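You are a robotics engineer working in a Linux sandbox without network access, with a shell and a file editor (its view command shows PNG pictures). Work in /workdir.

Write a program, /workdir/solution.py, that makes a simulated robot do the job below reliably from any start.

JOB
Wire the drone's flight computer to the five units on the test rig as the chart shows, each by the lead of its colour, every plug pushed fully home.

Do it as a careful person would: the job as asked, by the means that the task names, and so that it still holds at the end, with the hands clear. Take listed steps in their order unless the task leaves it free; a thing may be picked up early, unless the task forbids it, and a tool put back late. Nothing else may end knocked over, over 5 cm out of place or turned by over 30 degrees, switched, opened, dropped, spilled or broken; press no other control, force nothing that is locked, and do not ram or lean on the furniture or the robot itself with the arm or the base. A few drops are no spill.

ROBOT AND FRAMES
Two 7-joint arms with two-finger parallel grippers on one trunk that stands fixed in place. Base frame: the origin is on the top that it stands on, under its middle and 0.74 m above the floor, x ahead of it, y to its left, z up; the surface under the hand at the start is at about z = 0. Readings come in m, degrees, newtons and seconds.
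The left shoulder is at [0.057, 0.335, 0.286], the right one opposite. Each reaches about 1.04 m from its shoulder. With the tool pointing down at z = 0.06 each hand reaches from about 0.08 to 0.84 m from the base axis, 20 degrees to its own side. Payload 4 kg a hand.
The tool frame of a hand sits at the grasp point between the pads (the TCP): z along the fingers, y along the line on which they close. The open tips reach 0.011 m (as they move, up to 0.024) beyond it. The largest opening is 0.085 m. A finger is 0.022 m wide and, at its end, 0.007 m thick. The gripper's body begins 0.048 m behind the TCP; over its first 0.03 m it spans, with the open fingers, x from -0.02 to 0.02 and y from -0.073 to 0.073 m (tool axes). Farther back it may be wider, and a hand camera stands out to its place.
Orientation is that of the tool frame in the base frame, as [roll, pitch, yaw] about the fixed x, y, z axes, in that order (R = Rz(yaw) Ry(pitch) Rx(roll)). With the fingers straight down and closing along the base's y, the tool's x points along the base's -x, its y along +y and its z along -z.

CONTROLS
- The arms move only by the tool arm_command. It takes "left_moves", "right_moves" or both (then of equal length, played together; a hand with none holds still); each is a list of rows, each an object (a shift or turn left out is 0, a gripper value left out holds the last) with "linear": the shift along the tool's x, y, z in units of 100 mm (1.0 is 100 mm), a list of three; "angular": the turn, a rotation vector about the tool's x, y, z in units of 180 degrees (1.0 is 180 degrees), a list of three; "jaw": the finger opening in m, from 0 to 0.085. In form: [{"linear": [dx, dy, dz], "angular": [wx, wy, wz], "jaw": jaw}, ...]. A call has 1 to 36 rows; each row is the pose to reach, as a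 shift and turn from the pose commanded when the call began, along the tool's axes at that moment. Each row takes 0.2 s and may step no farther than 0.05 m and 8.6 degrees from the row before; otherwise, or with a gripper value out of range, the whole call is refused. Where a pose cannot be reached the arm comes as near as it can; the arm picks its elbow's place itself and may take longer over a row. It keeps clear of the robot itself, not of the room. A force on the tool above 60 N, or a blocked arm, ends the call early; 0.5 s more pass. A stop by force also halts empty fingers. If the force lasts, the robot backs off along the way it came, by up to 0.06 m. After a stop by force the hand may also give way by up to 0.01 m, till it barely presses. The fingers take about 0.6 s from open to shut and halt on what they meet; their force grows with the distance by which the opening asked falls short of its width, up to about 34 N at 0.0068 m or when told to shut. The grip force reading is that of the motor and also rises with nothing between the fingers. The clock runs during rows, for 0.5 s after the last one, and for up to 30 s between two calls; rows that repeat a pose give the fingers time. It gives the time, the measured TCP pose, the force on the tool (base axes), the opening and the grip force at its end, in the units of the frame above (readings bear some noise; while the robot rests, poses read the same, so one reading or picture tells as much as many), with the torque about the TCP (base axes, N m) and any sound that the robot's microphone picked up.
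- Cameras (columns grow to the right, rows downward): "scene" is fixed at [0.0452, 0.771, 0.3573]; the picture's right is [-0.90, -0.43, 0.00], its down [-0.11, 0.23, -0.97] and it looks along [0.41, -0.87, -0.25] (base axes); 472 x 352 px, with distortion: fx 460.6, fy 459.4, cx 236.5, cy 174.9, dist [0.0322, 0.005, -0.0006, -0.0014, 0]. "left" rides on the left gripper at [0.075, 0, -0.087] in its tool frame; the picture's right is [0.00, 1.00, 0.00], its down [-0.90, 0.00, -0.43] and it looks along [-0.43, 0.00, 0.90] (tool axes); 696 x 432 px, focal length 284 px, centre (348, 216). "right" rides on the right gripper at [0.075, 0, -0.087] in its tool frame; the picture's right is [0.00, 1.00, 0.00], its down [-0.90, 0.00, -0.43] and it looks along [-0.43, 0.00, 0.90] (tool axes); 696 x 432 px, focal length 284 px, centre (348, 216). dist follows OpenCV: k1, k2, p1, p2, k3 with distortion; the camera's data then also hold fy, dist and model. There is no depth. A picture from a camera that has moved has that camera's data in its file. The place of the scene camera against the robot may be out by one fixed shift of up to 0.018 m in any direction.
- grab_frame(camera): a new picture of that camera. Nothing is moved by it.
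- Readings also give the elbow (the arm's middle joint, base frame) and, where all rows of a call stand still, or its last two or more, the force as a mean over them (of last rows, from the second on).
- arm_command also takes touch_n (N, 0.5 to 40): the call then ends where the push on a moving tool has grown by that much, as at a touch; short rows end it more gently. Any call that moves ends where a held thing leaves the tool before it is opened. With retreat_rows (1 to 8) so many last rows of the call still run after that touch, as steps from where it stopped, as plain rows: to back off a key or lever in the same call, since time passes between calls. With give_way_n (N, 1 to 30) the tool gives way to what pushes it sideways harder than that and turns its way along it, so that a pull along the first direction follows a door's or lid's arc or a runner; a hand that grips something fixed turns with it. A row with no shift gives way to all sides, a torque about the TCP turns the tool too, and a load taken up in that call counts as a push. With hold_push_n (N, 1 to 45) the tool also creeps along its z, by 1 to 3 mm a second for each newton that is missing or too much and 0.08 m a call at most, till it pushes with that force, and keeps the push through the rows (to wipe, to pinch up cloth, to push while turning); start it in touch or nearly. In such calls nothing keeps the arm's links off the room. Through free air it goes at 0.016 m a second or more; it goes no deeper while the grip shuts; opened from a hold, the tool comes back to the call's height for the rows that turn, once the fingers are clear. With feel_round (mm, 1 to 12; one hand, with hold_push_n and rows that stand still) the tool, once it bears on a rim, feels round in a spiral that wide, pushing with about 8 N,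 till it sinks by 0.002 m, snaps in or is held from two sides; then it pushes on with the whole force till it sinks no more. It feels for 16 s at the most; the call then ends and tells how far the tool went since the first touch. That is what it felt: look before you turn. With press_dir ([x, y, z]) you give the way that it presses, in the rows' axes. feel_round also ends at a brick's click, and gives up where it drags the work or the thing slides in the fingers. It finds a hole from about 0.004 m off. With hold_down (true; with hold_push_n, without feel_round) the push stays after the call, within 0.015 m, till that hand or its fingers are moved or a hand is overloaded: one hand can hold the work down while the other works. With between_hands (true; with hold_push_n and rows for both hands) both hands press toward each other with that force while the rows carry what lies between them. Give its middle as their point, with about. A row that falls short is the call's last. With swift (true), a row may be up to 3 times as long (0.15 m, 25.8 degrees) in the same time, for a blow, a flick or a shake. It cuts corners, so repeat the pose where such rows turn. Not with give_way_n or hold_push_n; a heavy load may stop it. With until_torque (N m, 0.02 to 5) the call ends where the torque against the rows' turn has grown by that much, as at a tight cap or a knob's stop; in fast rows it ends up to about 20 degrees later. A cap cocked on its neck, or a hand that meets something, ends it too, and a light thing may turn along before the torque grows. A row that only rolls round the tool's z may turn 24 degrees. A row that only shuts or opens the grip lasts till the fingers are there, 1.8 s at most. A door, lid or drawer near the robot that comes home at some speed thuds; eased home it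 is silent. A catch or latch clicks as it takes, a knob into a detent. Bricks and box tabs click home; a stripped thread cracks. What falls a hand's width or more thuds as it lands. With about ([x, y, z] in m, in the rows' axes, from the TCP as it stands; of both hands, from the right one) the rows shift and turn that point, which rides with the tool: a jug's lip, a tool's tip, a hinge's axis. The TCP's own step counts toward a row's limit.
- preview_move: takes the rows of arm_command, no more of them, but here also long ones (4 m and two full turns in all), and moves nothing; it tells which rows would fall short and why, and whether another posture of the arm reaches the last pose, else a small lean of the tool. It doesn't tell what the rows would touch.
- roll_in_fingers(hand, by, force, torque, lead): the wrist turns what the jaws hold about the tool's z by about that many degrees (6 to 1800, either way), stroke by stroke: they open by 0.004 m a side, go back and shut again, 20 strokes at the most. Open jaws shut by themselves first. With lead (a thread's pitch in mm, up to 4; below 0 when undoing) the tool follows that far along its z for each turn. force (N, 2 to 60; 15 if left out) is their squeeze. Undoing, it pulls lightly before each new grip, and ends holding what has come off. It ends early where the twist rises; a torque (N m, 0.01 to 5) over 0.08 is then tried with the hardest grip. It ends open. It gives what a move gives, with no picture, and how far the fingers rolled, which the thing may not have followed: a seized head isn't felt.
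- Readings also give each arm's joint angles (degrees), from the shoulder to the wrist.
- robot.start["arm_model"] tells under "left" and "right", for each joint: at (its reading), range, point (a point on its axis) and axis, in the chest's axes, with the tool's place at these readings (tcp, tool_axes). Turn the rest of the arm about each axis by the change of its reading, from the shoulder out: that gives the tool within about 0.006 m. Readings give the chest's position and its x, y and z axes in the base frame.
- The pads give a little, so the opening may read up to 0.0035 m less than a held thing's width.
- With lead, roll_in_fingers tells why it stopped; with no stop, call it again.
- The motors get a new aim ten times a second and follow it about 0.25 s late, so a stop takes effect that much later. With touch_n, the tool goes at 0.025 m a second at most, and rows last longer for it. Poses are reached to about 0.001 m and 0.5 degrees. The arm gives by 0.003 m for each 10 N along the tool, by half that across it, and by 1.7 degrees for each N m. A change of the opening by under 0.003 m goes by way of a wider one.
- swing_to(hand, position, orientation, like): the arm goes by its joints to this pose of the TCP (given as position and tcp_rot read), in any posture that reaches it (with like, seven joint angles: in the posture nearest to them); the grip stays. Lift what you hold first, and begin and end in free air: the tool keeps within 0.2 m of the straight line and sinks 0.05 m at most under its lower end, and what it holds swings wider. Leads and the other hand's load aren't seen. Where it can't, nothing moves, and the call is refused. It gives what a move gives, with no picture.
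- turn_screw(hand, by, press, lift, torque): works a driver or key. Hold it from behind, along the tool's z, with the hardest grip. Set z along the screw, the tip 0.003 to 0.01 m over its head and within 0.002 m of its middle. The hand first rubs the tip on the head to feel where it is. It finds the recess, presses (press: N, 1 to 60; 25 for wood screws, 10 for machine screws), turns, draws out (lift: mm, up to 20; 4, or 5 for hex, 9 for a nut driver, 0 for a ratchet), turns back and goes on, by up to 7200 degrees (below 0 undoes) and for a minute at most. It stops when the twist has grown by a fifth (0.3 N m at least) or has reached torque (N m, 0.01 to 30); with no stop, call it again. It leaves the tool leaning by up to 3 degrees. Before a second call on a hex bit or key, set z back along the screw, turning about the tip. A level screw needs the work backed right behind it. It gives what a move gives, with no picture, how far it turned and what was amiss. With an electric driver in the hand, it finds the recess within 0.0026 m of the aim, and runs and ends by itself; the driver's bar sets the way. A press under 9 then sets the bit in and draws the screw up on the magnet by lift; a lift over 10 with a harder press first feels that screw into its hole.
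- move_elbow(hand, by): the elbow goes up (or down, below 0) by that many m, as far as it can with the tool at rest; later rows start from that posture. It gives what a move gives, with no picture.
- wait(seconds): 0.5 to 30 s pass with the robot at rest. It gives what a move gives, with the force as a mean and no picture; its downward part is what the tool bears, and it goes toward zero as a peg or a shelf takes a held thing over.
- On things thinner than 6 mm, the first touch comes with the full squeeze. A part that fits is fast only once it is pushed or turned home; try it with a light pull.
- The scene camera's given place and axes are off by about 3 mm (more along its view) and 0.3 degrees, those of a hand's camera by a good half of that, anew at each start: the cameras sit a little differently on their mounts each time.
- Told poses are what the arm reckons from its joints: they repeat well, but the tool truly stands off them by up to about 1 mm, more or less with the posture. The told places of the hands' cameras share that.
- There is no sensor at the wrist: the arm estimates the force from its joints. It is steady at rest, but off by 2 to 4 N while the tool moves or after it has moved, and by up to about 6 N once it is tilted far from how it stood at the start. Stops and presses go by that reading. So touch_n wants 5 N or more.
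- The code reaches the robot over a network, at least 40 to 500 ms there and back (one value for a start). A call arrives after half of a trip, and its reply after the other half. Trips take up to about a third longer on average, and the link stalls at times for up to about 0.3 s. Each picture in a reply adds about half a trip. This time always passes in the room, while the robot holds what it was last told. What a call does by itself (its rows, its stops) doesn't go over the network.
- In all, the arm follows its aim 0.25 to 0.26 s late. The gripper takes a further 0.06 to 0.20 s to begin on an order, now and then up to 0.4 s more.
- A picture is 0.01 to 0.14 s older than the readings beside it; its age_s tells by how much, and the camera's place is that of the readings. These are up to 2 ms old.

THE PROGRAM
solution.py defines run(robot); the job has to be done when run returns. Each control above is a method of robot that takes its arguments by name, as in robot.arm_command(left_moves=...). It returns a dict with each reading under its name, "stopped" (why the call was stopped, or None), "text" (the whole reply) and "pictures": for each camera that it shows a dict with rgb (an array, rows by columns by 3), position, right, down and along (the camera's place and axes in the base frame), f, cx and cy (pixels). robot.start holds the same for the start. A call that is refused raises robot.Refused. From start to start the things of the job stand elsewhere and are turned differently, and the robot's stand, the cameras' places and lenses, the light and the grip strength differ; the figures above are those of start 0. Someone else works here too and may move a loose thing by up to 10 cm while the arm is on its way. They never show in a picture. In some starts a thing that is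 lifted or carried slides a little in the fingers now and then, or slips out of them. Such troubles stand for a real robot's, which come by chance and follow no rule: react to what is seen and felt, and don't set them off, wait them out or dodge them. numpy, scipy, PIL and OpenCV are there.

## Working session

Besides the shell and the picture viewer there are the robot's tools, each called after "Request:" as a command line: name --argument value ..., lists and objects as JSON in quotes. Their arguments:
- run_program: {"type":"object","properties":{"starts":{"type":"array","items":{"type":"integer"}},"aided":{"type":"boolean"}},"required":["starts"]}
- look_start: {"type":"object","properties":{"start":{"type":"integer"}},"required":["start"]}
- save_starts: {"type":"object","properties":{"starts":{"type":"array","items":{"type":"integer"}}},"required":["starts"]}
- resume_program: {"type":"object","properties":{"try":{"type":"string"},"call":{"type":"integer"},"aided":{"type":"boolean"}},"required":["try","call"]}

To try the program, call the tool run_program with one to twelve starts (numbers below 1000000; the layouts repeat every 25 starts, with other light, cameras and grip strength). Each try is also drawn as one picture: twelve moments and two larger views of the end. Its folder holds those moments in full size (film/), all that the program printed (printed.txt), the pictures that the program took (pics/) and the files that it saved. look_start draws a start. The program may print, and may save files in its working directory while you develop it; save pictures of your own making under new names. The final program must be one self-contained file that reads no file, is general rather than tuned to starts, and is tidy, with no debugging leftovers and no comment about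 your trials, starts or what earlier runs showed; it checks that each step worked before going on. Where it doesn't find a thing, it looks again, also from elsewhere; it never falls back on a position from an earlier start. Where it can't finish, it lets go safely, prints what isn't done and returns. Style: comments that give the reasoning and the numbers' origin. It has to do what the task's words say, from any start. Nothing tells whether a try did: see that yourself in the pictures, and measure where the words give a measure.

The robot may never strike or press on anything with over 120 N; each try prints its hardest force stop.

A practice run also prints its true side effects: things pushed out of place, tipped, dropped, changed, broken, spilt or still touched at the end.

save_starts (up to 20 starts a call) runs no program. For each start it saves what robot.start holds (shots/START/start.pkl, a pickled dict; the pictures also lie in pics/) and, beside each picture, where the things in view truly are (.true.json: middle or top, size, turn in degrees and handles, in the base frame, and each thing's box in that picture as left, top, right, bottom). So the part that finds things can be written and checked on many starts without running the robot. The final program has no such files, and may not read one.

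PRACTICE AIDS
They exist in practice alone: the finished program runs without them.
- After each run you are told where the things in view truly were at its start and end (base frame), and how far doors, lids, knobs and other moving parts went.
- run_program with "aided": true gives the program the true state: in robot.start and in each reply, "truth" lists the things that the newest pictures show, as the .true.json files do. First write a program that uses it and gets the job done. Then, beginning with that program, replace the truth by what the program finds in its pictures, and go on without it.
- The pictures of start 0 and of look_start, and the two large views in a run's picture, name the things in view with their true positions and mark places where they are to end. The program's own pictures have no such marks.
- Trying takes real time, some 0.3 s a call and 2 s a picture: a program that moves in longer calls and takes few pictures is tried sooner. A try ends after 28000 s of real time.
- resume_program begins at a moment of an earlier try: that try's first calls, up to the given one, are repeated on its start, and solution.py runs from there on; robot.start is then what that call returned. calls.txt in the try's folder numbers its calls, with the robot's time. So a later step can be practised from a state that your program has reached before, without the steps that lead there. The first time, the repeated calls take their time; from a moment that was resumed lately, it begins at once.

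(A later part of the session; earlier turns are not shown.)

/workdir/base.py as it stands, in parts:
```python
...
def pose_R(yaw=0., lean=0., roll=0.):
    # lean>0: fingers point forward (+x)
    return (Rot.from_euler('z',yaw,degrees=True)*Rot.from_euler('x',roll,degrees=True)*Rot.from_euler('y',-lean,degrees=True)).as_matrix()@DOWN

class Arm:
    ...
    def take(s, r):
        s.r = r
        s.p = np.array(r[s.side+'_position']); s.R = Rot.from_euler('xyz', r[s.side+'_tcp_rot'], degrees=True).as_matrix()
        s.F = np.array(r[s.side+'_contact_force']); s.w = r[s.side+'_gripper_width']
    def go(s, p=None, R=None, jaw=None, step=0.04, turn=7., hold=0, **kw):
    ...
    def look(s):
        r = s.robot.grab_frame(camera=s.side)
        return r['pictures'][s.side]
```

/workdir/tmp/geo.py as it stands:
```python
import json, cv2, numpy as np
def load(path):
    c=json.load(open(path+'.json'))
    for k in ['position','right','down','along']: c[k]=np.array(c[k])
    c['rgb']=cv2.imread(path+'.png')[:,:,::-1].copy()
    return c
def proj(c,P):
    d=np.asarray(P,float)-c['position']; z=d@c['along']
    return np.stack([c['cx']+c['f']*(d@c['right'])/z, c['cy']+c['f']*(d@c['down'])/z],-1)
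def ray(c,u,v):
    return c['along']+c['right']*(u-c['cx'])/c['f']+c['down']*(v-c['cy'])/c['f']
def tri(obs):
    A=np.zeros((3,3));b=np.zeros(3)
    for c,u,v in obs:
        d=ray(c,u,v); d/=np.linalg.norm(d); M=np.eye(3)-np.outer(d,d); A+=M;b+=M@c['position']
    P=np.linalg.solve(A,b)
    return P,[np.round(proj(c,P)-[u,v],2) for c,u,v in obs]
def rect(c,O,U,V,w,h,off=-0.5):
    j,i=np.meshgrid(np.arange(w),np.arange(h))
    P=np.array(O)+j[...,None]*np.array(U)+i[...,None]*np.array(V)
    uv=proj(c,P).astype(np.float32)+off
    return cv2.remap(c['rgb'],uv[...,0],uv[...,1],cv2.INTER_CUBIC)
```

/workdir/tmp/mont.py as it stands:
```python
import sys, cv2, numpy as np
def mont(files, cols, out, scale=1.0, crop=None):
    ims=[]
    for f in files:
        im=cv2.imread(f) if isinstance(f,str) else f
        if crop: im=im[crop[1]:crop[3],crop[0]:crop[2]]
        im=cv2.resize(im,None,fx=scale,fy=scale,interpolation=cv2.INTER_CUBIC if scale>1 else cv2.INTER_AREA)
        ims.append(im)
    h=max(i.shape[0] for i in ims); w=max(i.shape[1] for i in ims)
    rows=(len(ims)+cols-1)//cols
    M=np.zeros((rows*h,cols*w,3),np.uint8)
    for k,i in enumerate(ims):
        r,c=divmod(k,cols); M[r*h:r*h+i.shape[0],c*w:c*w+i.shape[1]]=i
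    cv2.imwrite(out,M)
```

View /workdir/tmp/m1.png

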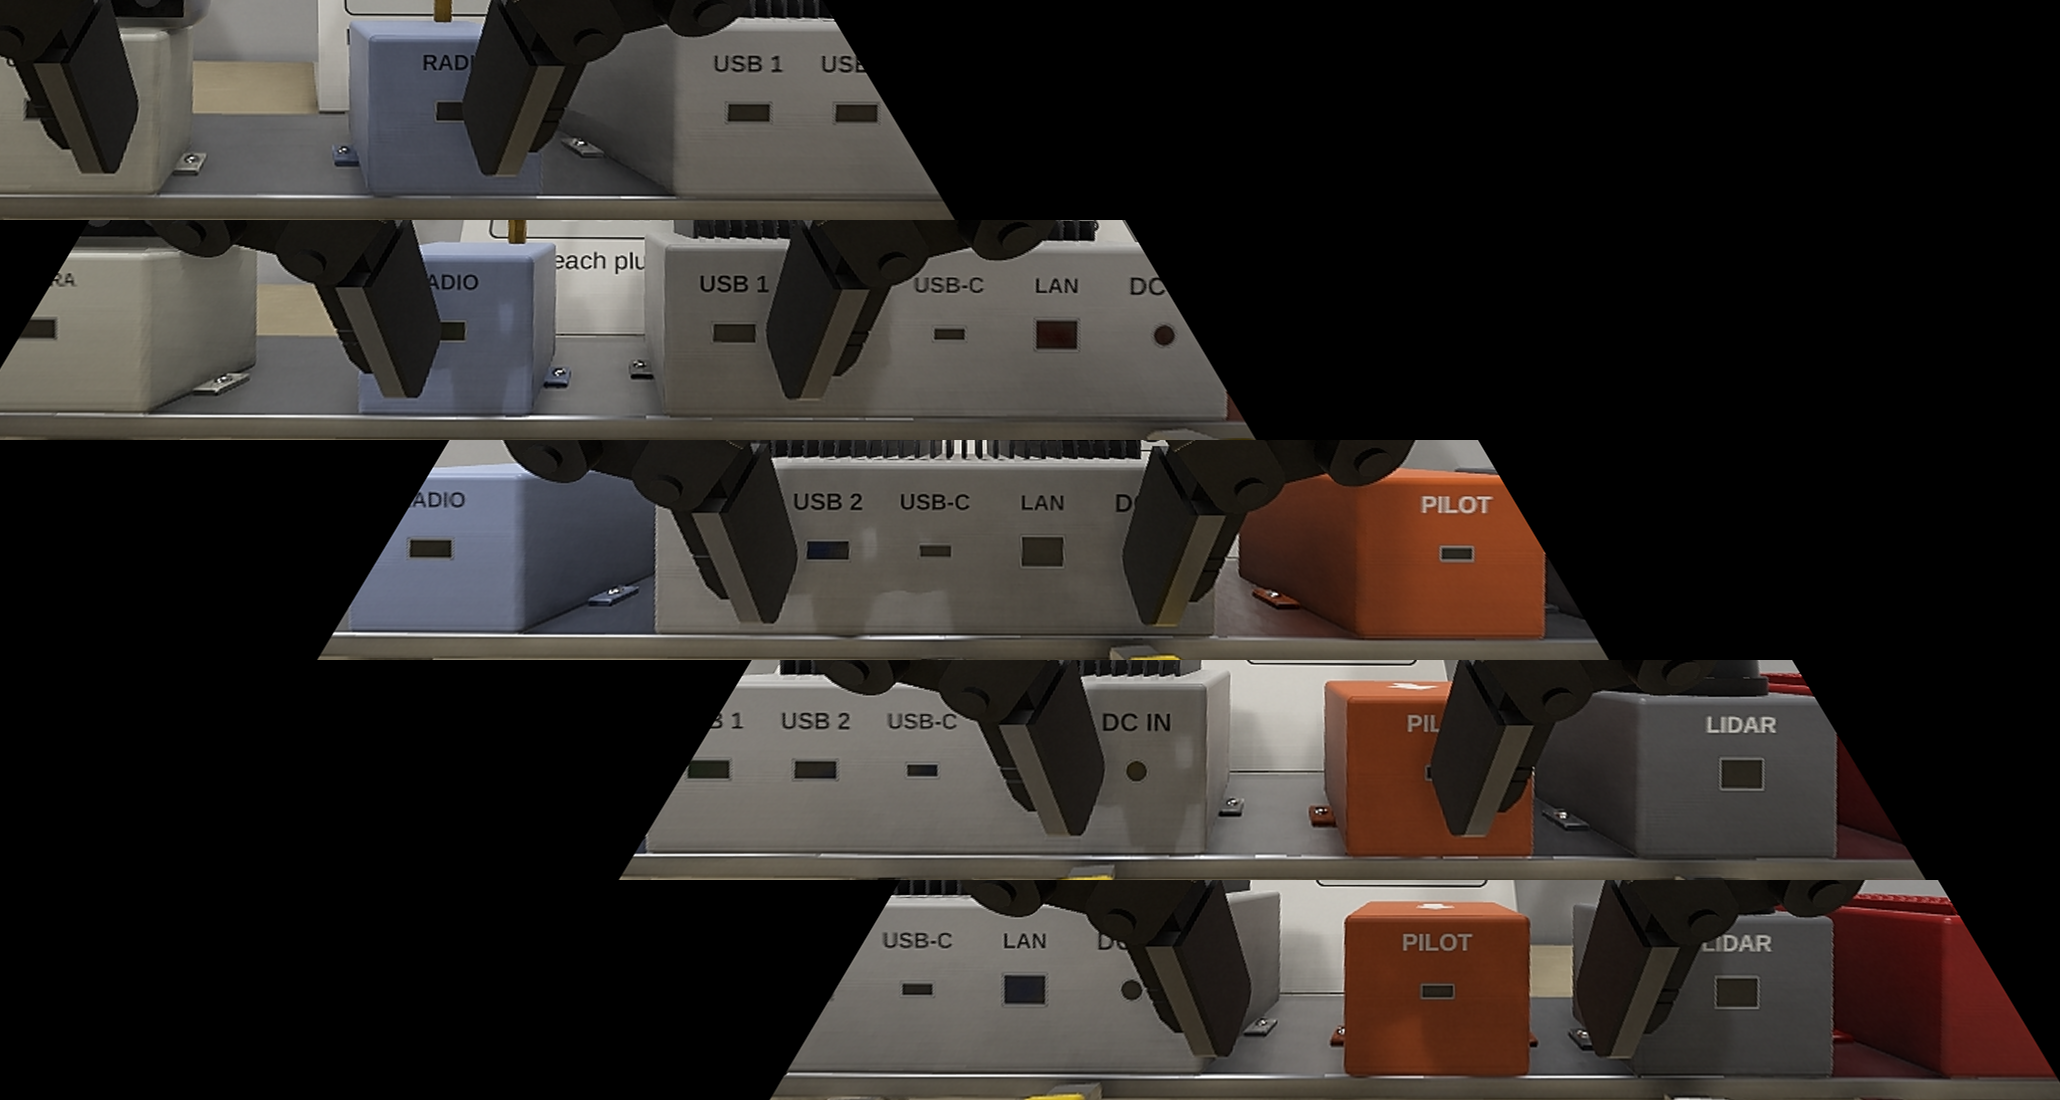

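```bash
cd /workdir/tmp; python3 -c "
from geo import *
from mont import *
d='../runs/004_start0/pics/'
C={i:load(d+f'{i:03d}_right') for i in [0,3,6,8,10,12,15,18,20,23,25,27,30]}
CL=load(d+'000_left')
def f(u,v): return 696-u,432-v
print('ant base',tri([(C[12],*f(984-696,510-432)),(C[15],*f(1835-1392,508-432)),(C[18],*f(439,81)),(C[20],*f(984-696,79))]))
print('ant top',tri([(C[0],614,226),(CL,307,221)]))
ims=[]
for i,(x,y) in [(3,(0.417,-0.305)),(10,(0.406,-0.017)),(12,(0.367,0.095)),(15,(0.35,0.208)),(8,(0.344,-0.146))]:
    ims.append(rect(C[i],[x+0.04,y+0.03,0.0095],[0,-0.00015,0],[-0.00015,0,0],400,600)[:,:,::-1])
for i,(x,y,z) in [(27,(0.419,-0.249,0.0095)),(23,(0.406,-0.017,.013)),(20,(0.367,0.095,.01)),(18,(0.35,0.208,.009)),(25,(0.344,-0.146,.012))]:
    ims.append(rect(C[i],[x+0.04,y+0.03,z],[0,-0.00015,0],[-0.00015,0,0],400,600)[:,:,::-1])
mont(ims,5,'m1.png')
"
```

```text
ant base (array([0.50487266, 0.1392636 , 0.05955854]), [array([-0.57,  0.85]), array([ 1.03, -0.94]), array([-0.78,  0.52]), array([ 0.42, -0.23])])
ant top (array([0.50699756, 0.1398439 , 0.13323426]), [array([-0.01,  0.54]), array([-0.  , -0.54])])
```

View /workdir/tmp/m1.png

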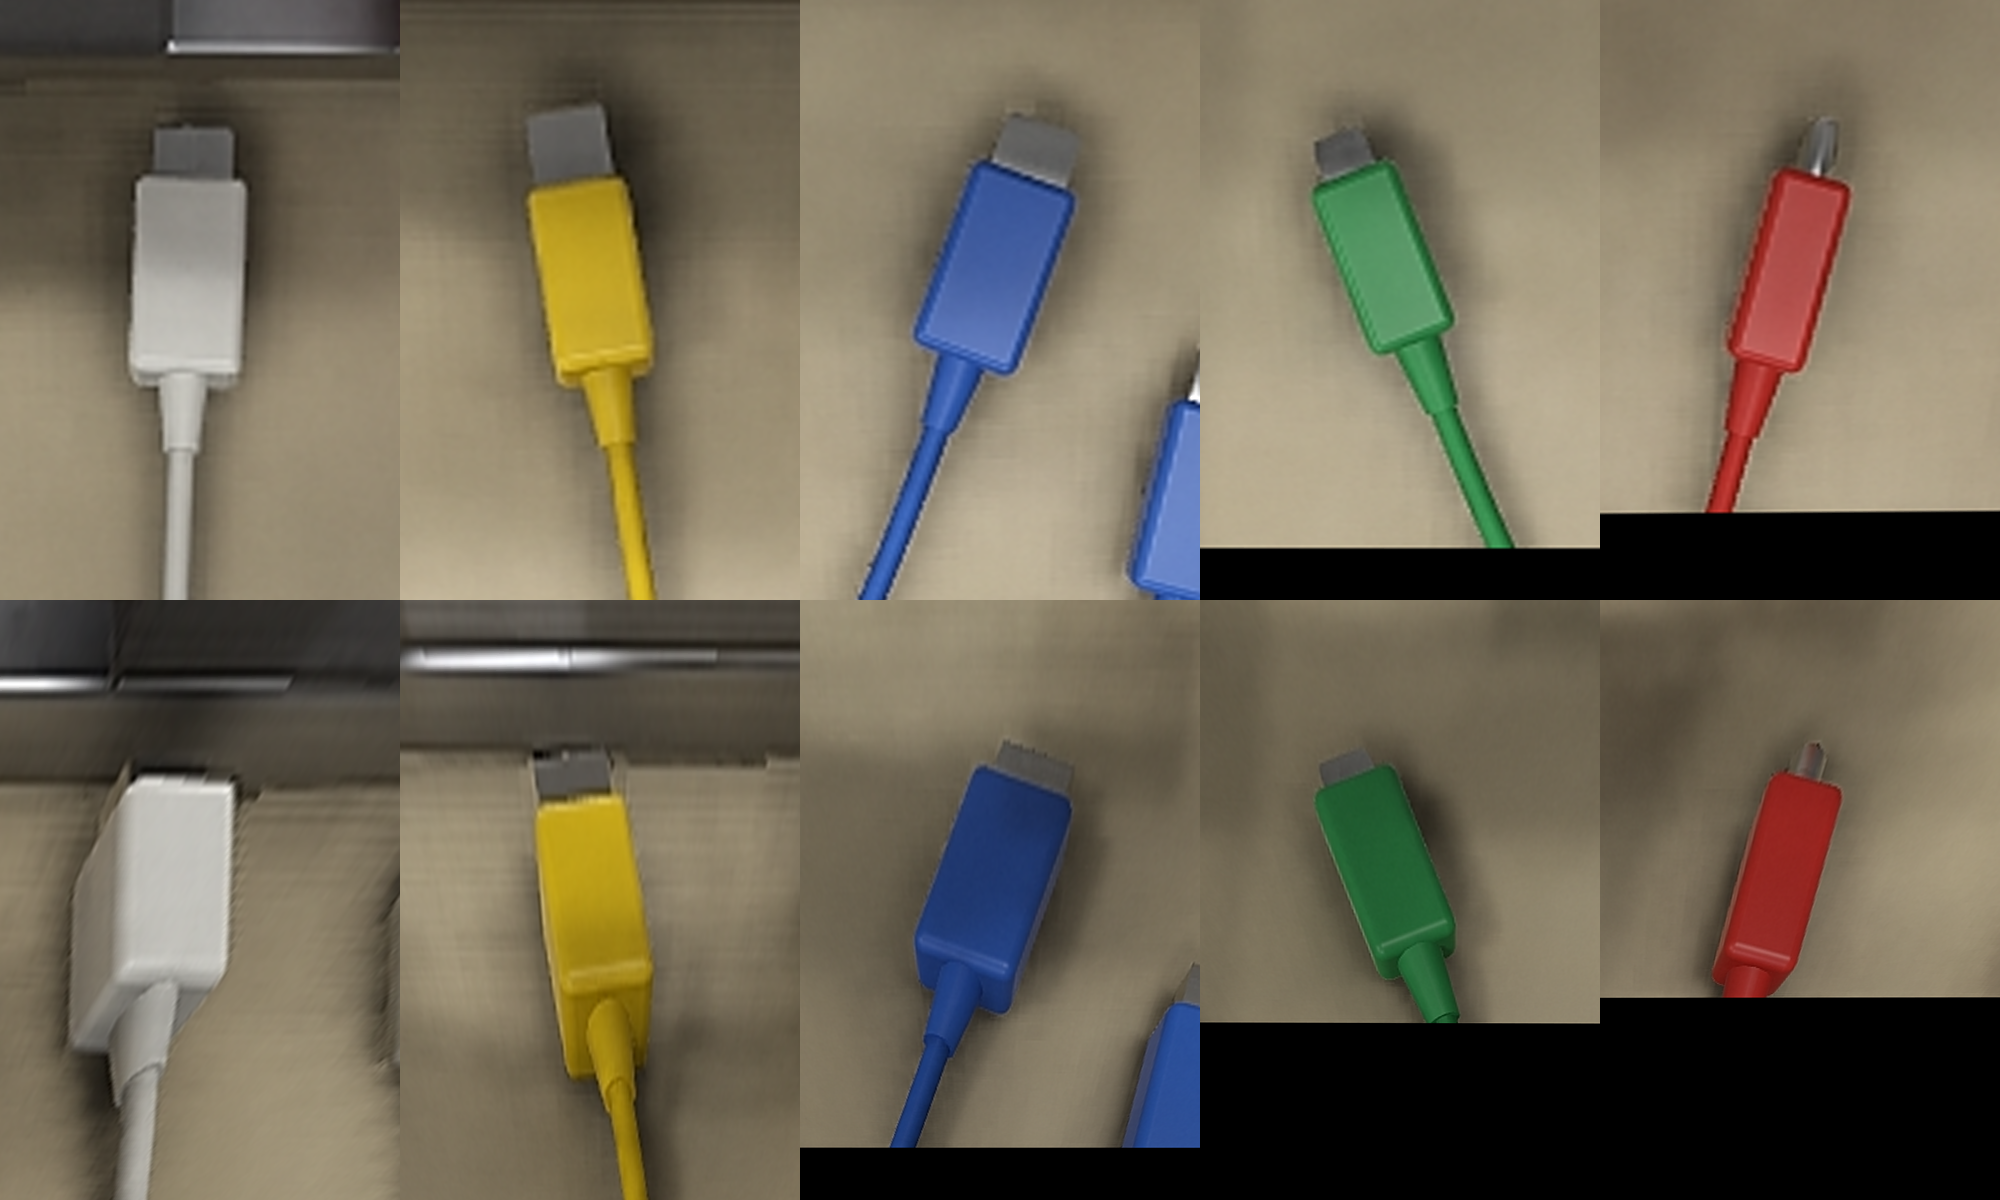

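```bash
cd /workdir/tmp; python3 -c "
from geo import *
from mont import *
d='../runs/004_start0/pics/'
C={i:load(d+f'{i:03d}_right') for i in [0,3,6,8,10,12,15,18,20,23,25,27,30]}
ims=[rect(C[i],[0.4493,0.35,0.07],[0,-0.0004,0],[0,0,-0.0004],2000,150)[:,:,::-1] for i in [3,6,8,10,12,15,18,20,23,25,27]]
mont(ims,1,'m1.png')
"
```

```text
(no output)
```

View /workdir/tmp/m1.png

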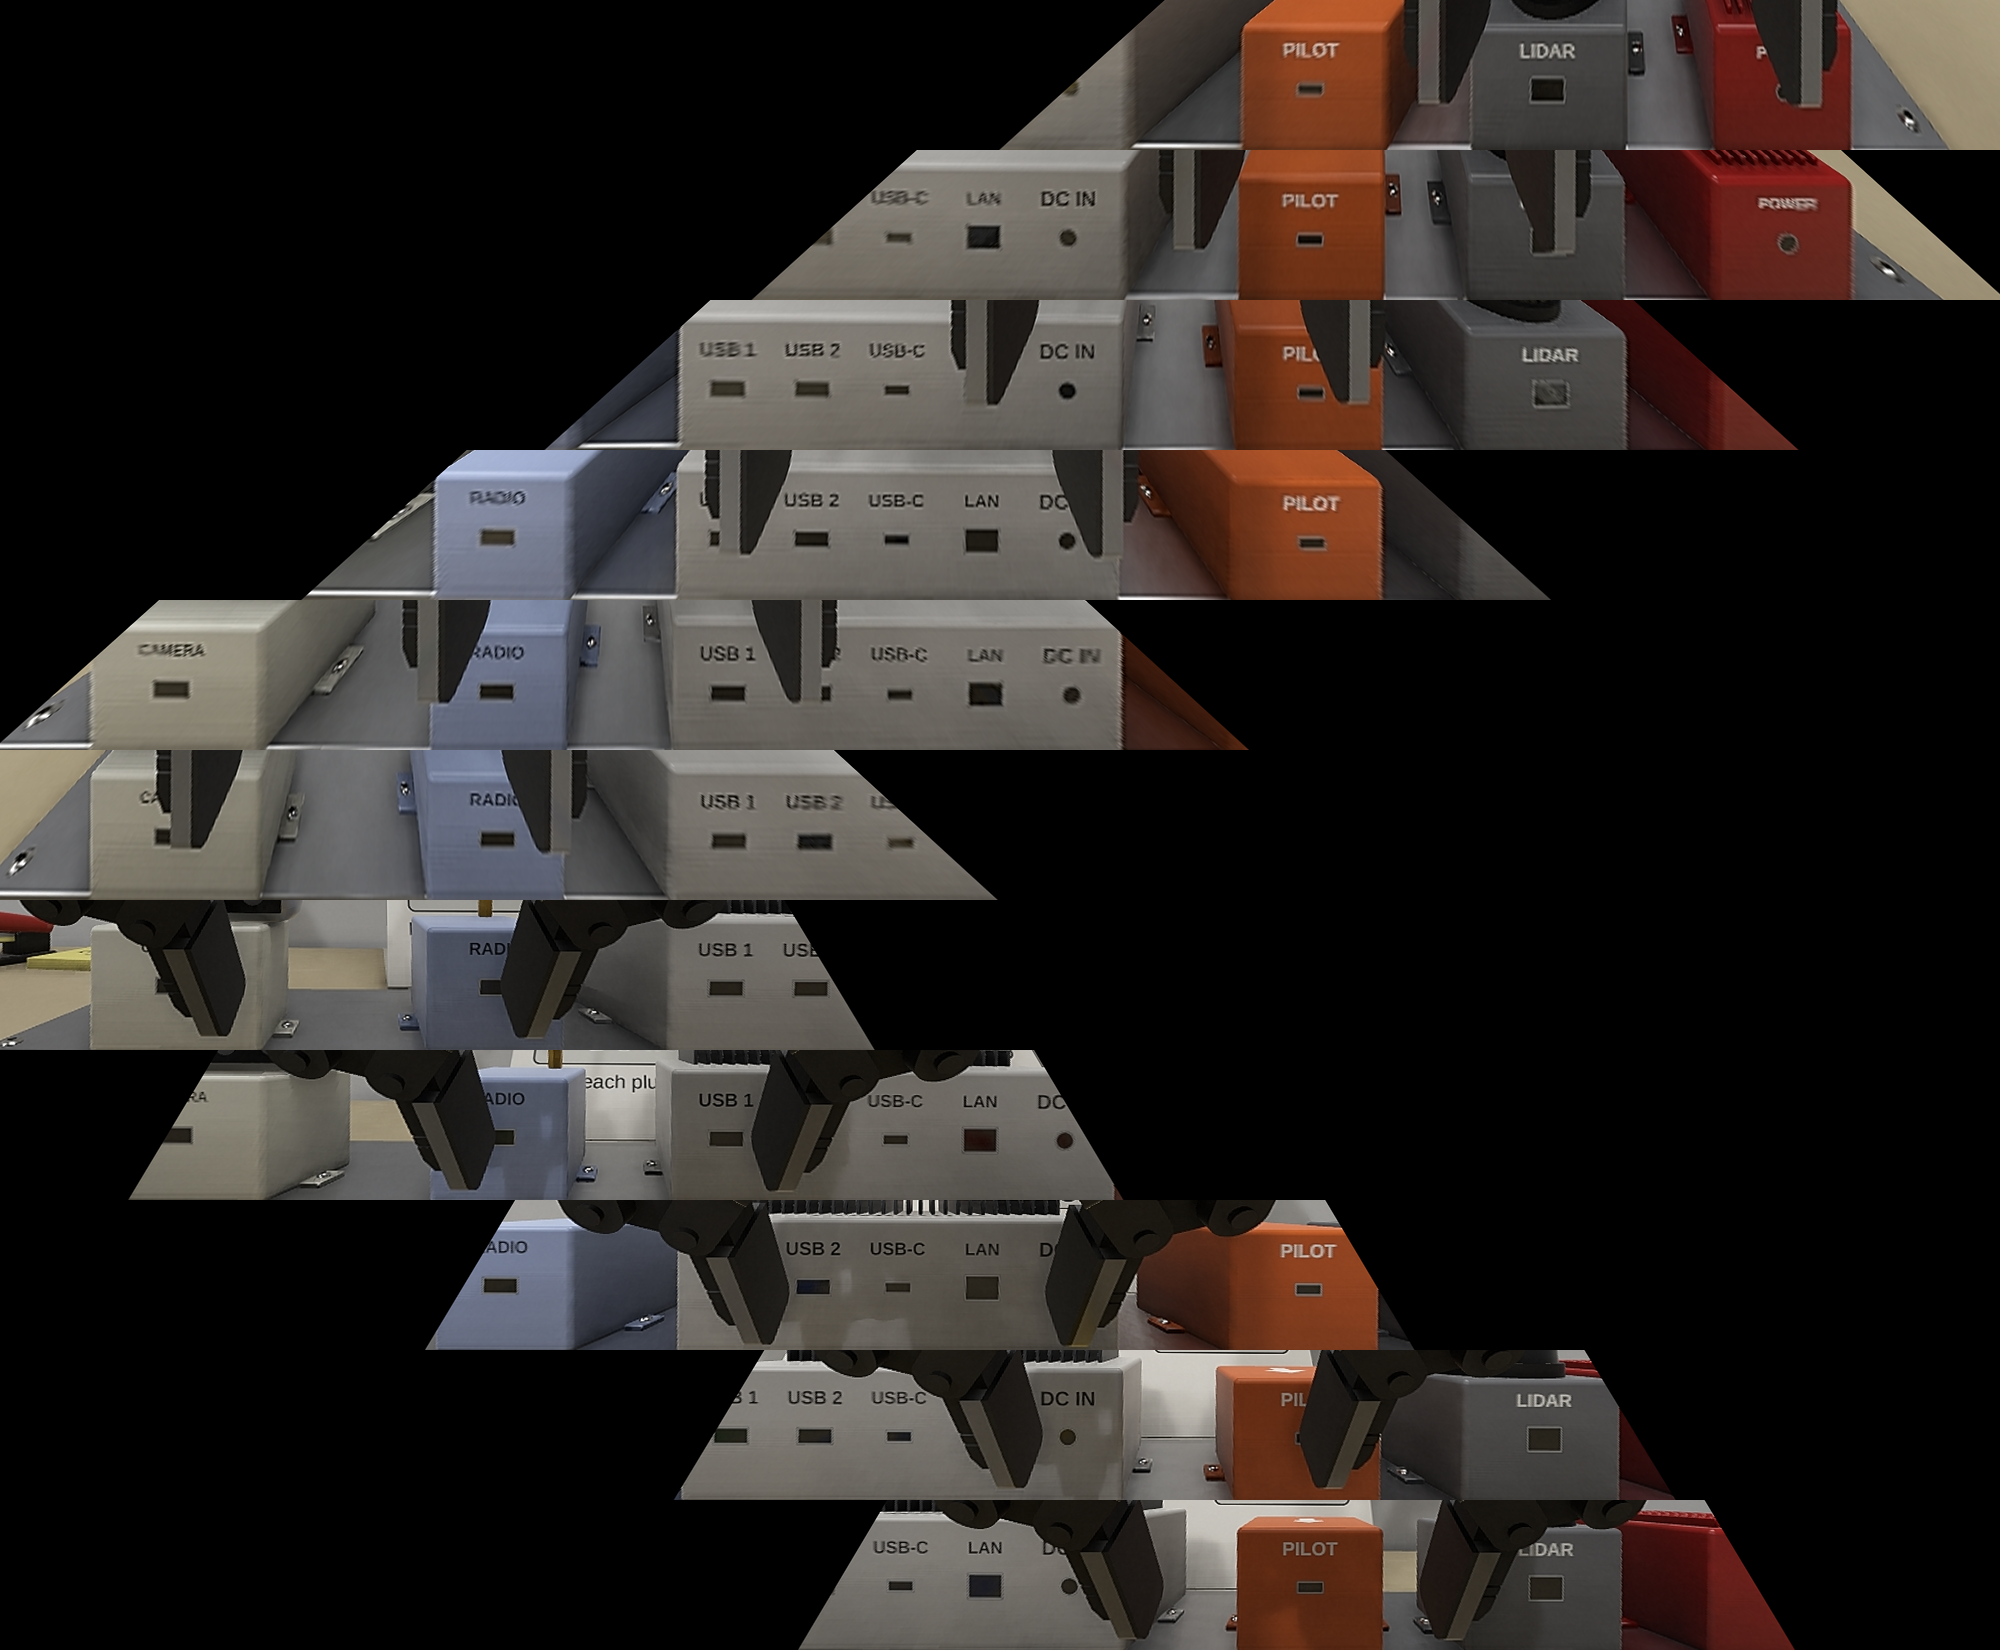

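```bash
cd /workdir; cat base.py > solution.py; cat >> solution.py <<'E'
def show(A,tag):
    r=A.r; s=A.side
    extra=[l for l in r['text'].split('\n') if not l.startswith(('left_','right_','chest','clock','left joints','right joints'))]
    print(tag, r['clock'], A.p, r[s+'_tcp_rot'], 'F',A.F, 'T',r[s+'_torque'],'w',A.w, r[s+'_finger_force'], r['stopped'], extra)
def plugs(r,name):
    print('   ',[(t['centre'],t['yaw'],t['tilt'],t['foot_top_z']) for t in r.get('truth',[]) if t['name']==name+' plug'])
def run(robot):
    L=Arm(robot,'left'); R=Arm(robot,'right')
    r=L.go([0.3,0.4,0.35],pose_R())
    A=R
    Rg=pose_R(10)
    A.go([0.406,-0.017,0.07],Rg,jaw=0.035); A.go([0.406,-0.017,0.07],Rg); show(A,'above')
    A.look()
    A.go([0.406,-0.017,0.026],Rg); show(A,'down')
    A.look()
    A.go(jaw=0.0); show(A,'shut'); A.look(); plugs(A.r,'yellow')
    A.go(A.p+[-0.005,0,0.03]); show(A,'lift'); A.look(); plugs(A.r,'yellow')
    T=np.array([0.4493-0.026-0.006,-0.0428,0.0345+0.0195])
    A.go(T,pose_R()); A.go(T,pose_R()); show(A,'pre'); A.look(); plugs(A.r,'yellow')
    for i in range(14):
        A.take(robot.arm_command(right_moves=[{'linear':[-0.0075,0,0]},{'linear':[-0.015,0,0]},{'linear':[-0.015,0,0]},{'linear':[-0.015,0,0]}]))
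        show(A,'push'); plugs(A.r,'yellow')
        if abs(A.F[0])>25: break
    A.look()
    A.go(jaw=0.025); show(A,'open'); A.look(); plugs(A.r,'yellow')
    A.go(A.p+[0,0,0.05]); show(A,'up'); A.look(); plugs(A.r,'yellow')
E
```

```text
(no output)
```

Request:
run_program --starts '[0]' --aided true

```text
start 0: the program ran to its end; ended at 39 s after 32 calls; force stops 0; side effects: none; picture: runs/005_start0/film.png
truly, at the start (base frame, m): blue lead middle [0.244, 0.122, 0.004]; blue plug middle [0.367, 0.095, 0.005], turned -110.0 degrees; blue plug middle [0.331, 0.062, 0.005], turned -104.0 degrees; white lead middle [0.303, -0.273, 0.003]; white plug middle [0.419, -0.249, 0.005], turned -92.0 degrees; white plug middle [0.417, -0.305, 0.005], turned -92.0 degrees; green lead middle [0.236, 0.185, 0.002]; green plug middle [0.326, 0.258, 0.005], turned -63.0 degrees; green plug middle [0.35, 0.208, 0.005], turned -68.0 degrees; yellow lead middle [0.296, -0.064, 0.003]; yellow plug middle [0.406, -0.017, 0.007], turned -80.0 degrees; yellow plug middle [0.416, -0.072, 0.007], turned -80.0 degrees; red lead middle [0.226, -0.143, 0.003]; red plug middle [0.344, -0.146, 0.006], turned -105.0 degrees; red plug middle [0.329, -0.2, 0.006], turned -105.0 degrees; wiring chart middle [0.664, -0.02, 0.133], turned -90.0 degrees
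truly, at the end (base frame, m): blue lead middle [0.244, 0.122, 0.004]; blue plug middle [0.367, 0.095, 0.005], turned -110.0 degrees; blue plug middle [0.331, 0.062, 0.005], turned -104.0 degrees; white lead middle [0.303, -0.273, 0.003]; white plug middle [0.419, -0.249, 0.005], turned -92.0 degrees; white plug middle [0.417, -0.305, 0.005], turned -92.0 degrees; green lead middle [0.236, 0.185, 0.002]; green plug middle [0.326, 0.258, 0.005], turned -63.0 degrees; green plug middle [0.35, 0.208, 0.005], turned -68.0 degrees; yellow lead middle [0.31, -0.061, 0.01]; yellow plug middle [0.433, -0.044, 0.036], turned -90.0 degrees; yellow plug middle [0.416, -0.072, 0.007], turned -79.0 degrees; red lead middle [0.226, -0.143, 0.003]; red plug middle [0.344, -0.146, 0.006], turned -105.0 degrees; red plug middle [0.329, -0.2, 0.006], turned -105.0 degrees; wiring chart middle [0.664, -0.02, 0.133], turned -90.0 degrees
, -0.2, 179.9] F [-3.8 -0.2  0.1] T [-0.32, -0.28, -0.08] w 0.0152 34.2 None []
    [([0.425, -0.043, 0.034], -90.0, 90, [0.027, 0.041]), ([0.416, -0.072, 0.007], -80.0, 90, [0.0, 0.013])]
push 24.4 [ 0.4257 -0.0432  0.0537] [-180.0, -0.3, 179.9] F [-5.2 -0.7  1. ] T [-0.41, -0.3, -0.06] w 0.0149 33.9 None []
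    [([0.426, -0.043, 0.034], -90.0, 90, [0.028, 0.041]), ([0.416, -0.072, 0.007], -80.0, 90, [0.0, 0.013])]
push 25.9 [ 0.4275 -0.0437  0.0548] [-180.0, -0.2, 179.8] F [-5.3 -0.7  2.4] T [-0.58, -0.14, -0.23] w 0.0149 33.6 None []
    [([0.428, -0.044, 0.035], -90.0, 91, [0.028, 0.042]), ([0.416, -0.072, 0.007], -80.0, 90, [0.0, 0.013])]
push 27.4 [ 0.4294 -0.0436  0.0548] [-179.9, 0.1, 179.7] F [-5.4 -1.6  2.1] T [-0.34, -0.45, -0.32] w 0.0149 34.0 None []
    [([0.43, -0.044, 0.035], -90.0, 91, [0.028, 0.042]), ([0.416, -0.072, 0.007], -80.0, 90, [0.0, 0.013])]
push 29.0 [ 0.4299 -0.0437  0.0549] [-179.9, 0.1, 179.7] F [-5.9 -1.2  2.6] T [-0.43, -0.45, -0.14] w 0.0149 33.7 None []
    [([0.43, -0.044, 0.035], -90.0, 91, [0.028, 0.043]), ([0.416, -0.072, 0.007], -80.0, 90, [0.0, 0.013])]
push 30.4 [ 0.4306 -0.0436  0.0547] [-179.8, 0.0, 179.7] F [-7.4 -1.7  3.1] T [-0.58, -0.3, -0.09] w 0.0149 33.3 None []
    [([0.431, -0.044, 0.035], -90.0, 91, [0.028, 0.043]), ([0.416, -0.072, 0.007], -80.0, 90, [0.0, 0.013])]
push 32.1 [ 0.4313 -0.0434  0.0548] [-179.9, -0.1, 179.7] F [-8.9 -1.3  3.9] T [-0.41, -0.22, -0.32] w 0.0149 33.8 None []
    [([0.432, -0.044, 0.035], -90.0, 91, [0.028, 0.043]), ([0.416, -0.072, 0.007], -79.0, 90, [0.0, 0.013])]
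push 33.6 [ 0.432  -0.0435  0.0551] [-179.8, -0.2, 179.7] F [-10.7  -2.4   4.3] T [-0.51, -0.3, -0.25] w 0.0149 33.8 None []
    [([0.432, -0.044, 0.036], -90.0, 91, [0.029, 0.043]), ([0.416, -0.072, 0.007], -79.0, 90, [0.0, 0.013])]
push 35.1 [ 0.4326 -0.0434  0.055 ] [-179.8, -0.3, 179.8] F [-12.5  -2.3   4.3] T [-0.37, -0.36, -0.16] w 0.0149 34.0 None []
    [([0.433, -0.044, 0.036], -90.0, 91, [0.029, 0.043]), ([0.416, -0.072, 0.007], -79.0, 90, [0.0, 0.013])]
open 36.9 [ 0.4327 -0.0434  0.0551] [-179.8, -0.4, 179.8] F [-1.1  1.7 -0.8] T [-0.39, -0.29, -0.37] w 0.0248 0.1 None []
    [([0.433, -0.044, 0.036], -90.0, 91, [0.029, 0.043]), ([0.416, -0.072, 0.007], -79.0, 90, [0.0, 0.013])]
up 38.2 [ 0.4374 -0.0427  0.1048] [179.9, 0.2, 179.8] F [-0.1  1.4 -0.9] T [-0.24, 0.03, -0.15] w 0.0248 0.1 None []
    [([0.433, -0.044, 0.036], -90.0, 91, [0.029, 0.043]), ([0.416, -0.072, 0.007], -79.0, 90, [0.0, 0.013])]
```

```bash
cd /workdir; d=$(ls -d runs/* | tail -1); cat $d/printed.txt; ls $d/pics/*png
```

```text
above 7.2 [ 0.4056 -0.0174  0.0694] [179.7, 0.1, -169.7] F [-0.3  1.  -0.3] T [-0.12, 0.06, -0.03] w 0.0356 0.0 None []
down 8.7 [ 0.4058 -0.0165  0.0262] [179.9, -0.5, -170.2] F [-0.1  0.4 -0.5] T [-0.08, 0.08, 0.09] w 0.0356 0.0 None []
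shut 10.2 [ 0.4058 -0.0165  0.0262] [179.9, -0.4, -170.2] F [ 0.4  0.5 -0.7] T [-0.14, 0.1, 0.07] w 0.0152 33.7 None []
    [([0.406, -0.016, 0.007], -81.0, 90, [0.0, 0.013]), ([0.416, -0.072, 0.007], -80.0, 90, [0.0, 0.013])]
lift 11.3 [ 0.4008 -0.0161  0.0564] [179.9, -0.3, -170.2] F [-0.1  0.9 -1.5] T [-0.12, 0.06, -0.19] w 0.0152 33.9 None []
    [([0.401, -0.016, 0.037], -81.0, 90, [0.03, 0.044]), ([0.416, -0.072, 0.007], -80.0, 90, [0.0, 0.013])]
pre 13.6 [ 0.4171 -0.0423  0.0539] [-179.7, 0.1, 179.9] F [-0.5  1.1 -0.1] T [-0.22, -0.14, -0.11] w 0.0152 33.4 None []
    [([0.418, -0.042, 0.034], -90.0, 91, [0.028, 0.041]), ([0.416, -0.072, 0.007], -80.0, 90, [0.0, 0.013])]
push 15.4 [ 0.4184 -0.0426  0.0539] [-179.7, 0.0, 179.9] F [-0.6  1.3 -0.5] T [-0.18, -0.11, -0.13] w 0.0152 33.3 None []
    [([0.419, -0.043, 0.034], -90.0, 91, [0.027, 0.041]), ([0.416, -0.072, 0.007], -80.0, 90, [0.0, 0.013])]
push 16.9 [ 0.4197 -0.0425  0.0539] [179.9, -0.1, 179.9] F [-0.6  1.2  0.2] T [-0.23, -0.15, -0.01] w 0.0152 33.5 None []
    [([0.42, -0.042, 0.034], -90.0, 91, [0.028, 0.041]), ([0.416, -0.072, 0.007], -80.0, 90, [0.0, 0.013])]
push 18.3 [ 0.421  -0.043   0.0538] [179.9, -0.1, 179.9] F [-1.   1.4  0.3] T [-0.22, -0.24, -0.07] w 0.0152 34.0 None []
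    [([0.421, -0.043, 0.034], -90.0, 91, [0.028, 0.041]), ([0.416, -0.072, 0.007], -80.0, 90, [0.0, 0.013])]
push 19.8 [ 0.4223 -0.0424  0.0538] [179.8, -0.1, 179.9] F [-1.2  1.1  0.1] T [-0.1, -0.25, 0.12] w 0.0152 33.8 None []
    [([0.423, -0.042, 0.034], -90.0, 91, [0.028, 0.041]), ([0.416, -0.072, 0.007], -80.0, 90, [0.0, 0.013])]
push 21.5 [ 0.4243 -0.0429  0.0538] [179.9, -0.2, 179.9] F [-2.8  0.6 -0.1] T [-0.49, -0.33, 0.09] w 0.0152 33.5 None []
    [([0.425, -0.043, 0.034], -90.0, 91, [0.028, 0.041]), ([0.416, -0.072, 0.007], -80.0, 90, [0.0, 0.013])]
push 23.0 [ 0.4245 -0.0429  0.0537] [179.9, -0.2, 179.9] F [-3.8 -0.2  0.1] T [-0.32, -0.28, -0.08] w 0.0152 34.2 None []
    [([0.425, -0.043, 0.034], -90.0, 90, [0.027, 0.041]), ([0.416, -0.072, 0.007], -80.0, 90, [0.0, 0.013])]
push 24.4 [ 0.4257 -0.0432  0.0537] [-180.0, -0.3, 179.9] F [-5.2 -0.7  1. ] T [-0.41, -0.3, -0.06] w 0.0149 33.9 None []
    [([0.426, -0.043, 0.034], -90.0, 90, [0.028, 0.041]), ([0.416, -0.072, 0.007], -80.0, 90, [0.0, 0.013])]
push 25.9 [ 0.4275 -0.0437  0.0548] [-180.0, -0.2, 179.8] F [-5.3 -0.7  2.4] T [-0.58, -0.14, -0.23] w 0.0149 33.6 None []
    [([0.428, -0.044, 0.035], -90.0, 91, [0.028, 0.042]), ([0.416, -0.072, 0.007], -80.0, 90, [0.0, 0.013])]
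push 27.4 [ 0.4294 -0.0436  0.0548] [-179.9, 0.1, 179.7] F [-5.4 -1.6  2.1] T [-0.34, -0.45, -0.32] w 0.0149 34.0 None []
    [([0.43, -0.044, 0.035], -90.0, 91, [0.028, 0.042]), ([0.416, -0.072, 0.007], -80.0, 90, [0.0, 0.013])]
push 29.0 [ 0.4299 -0.0437  0.0549] [-179.9, 0.1, 179.7] F [-5.9 -1.2  2.6] T [-0.43, -0.45, -0.14] w 0.0149 33.7 None []
    [([0.43, -0.044, 0.035], -90.0, 91, [0.028, 0.043]), ([0.416, -0.072, 0.007], -80.0, 90, [0.0, 0.013])]
push 30.4 [ 0.4306 -0.0436  0.0547] [-179.8, 0.0, 179.7] F [-7.4 -1.7  3.1] T [-0.58, -0.3, -0.09] w 0.0149 33.3 None []
    [([0.431, -0.044, 0.035], -90.0, 91, [0.028, 0.043]), ([0.416, -0.072, 0.007], -80.0, 90, [0.0, 0.013])]
push 32.1 [ 0.4313 -0.0434  0.0548] [-179.9, -0.1, 179.7] F [-8.9 -1.3  3.9] T [-0.41, -0.22, -0.32] w 0.0149 33.8 None []
    [([0.432, -0.044, 0.035], -90.0, 91, [0.028, 0.043]), ([0.416, -0.072, 0.007], -79.0, 90, [0.0, 0.013])]
push 33.6 [ 0.432  -0.0435  0.0551] [-179.8, -0.2, 179.7] F [-10.7  -2.4   4.3] T [-0.51, -0.3, -0.25] w 0.0149 33.8 None []
    [([0.432, -0.044, 0.036], -90.0, 91, [0.029, 0.043]), ([0.416, -0.072, 0.007], -79.0, 90, [0.0, 0.013])]
push 35.1 [ 0.4326 -0.0434  0.055 ] [-179.8, -0.3, 179.8] F [-12.5  -2.3   4.3] T [-0.37, -0.36, -0.16] w 0.0149 34.0 None []
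    [([0.433, -0.044, 0.036], -90.0, 91, [0.029, 0.043]), ([0.416, -0.072, 0.007], -79.0, 90, [0.0, 0.013])]
open 36.9 [ 0.4327 -0.0434  0.0551] [-179.8, -0.4, 179.8] F [-1.1  1.7 -0.8] T [-0.39, -0.29, -0.37] w 0.0248 0.1 None []
    [([0.433, -0.044, 0.036], -90.0, 91, [0.029, 0.043]), ([0.416, -0.072, 0.007], -79.0, 90, [0.0, 0.013])]
up 38.2 [ 0.4374 -0.0427  0.1048] [179.9, 0.2, 179.8] F [-0.1  1.4 -0.9] T [-0.24, 0.03, -0.15] w 0.0248 0.1 None []
    [([0.433, -0.044, 0.036], -90.0, 91, [0.029, 0.043]), ([0.416, -0.072, 0.007], -79.0, 90, [0.0, 0.013])]
runs/005_start0/pics/000_left.png
runs/005_start0/pics/000_right.png
runs/005_start0/pics/000_scene.png
runs/005_start0/pics/005_right.png
runs/005_start0/pics/007_right.png
runs/005_start0/pics/009_right.png
runs/005_start0/pics/012_right.png
runs/005_start0/pics/015_right.png
runs/005_start0/pics/034_right.png
runs/005_start0/pics/036_right.png
runs/005_start0/pics/038_right.png
```

```bash
cd /workdir/tmp; python3 -c "
from mont import *
d='../runs/005_start0/pics/'
mont([cv2.imread(d+f'{i:03d}_right.png')[::-1,::-1] for i in [5,7,9,12,15,34,36,38]],3,'m1.png')
"
```

```text
(no output)
```

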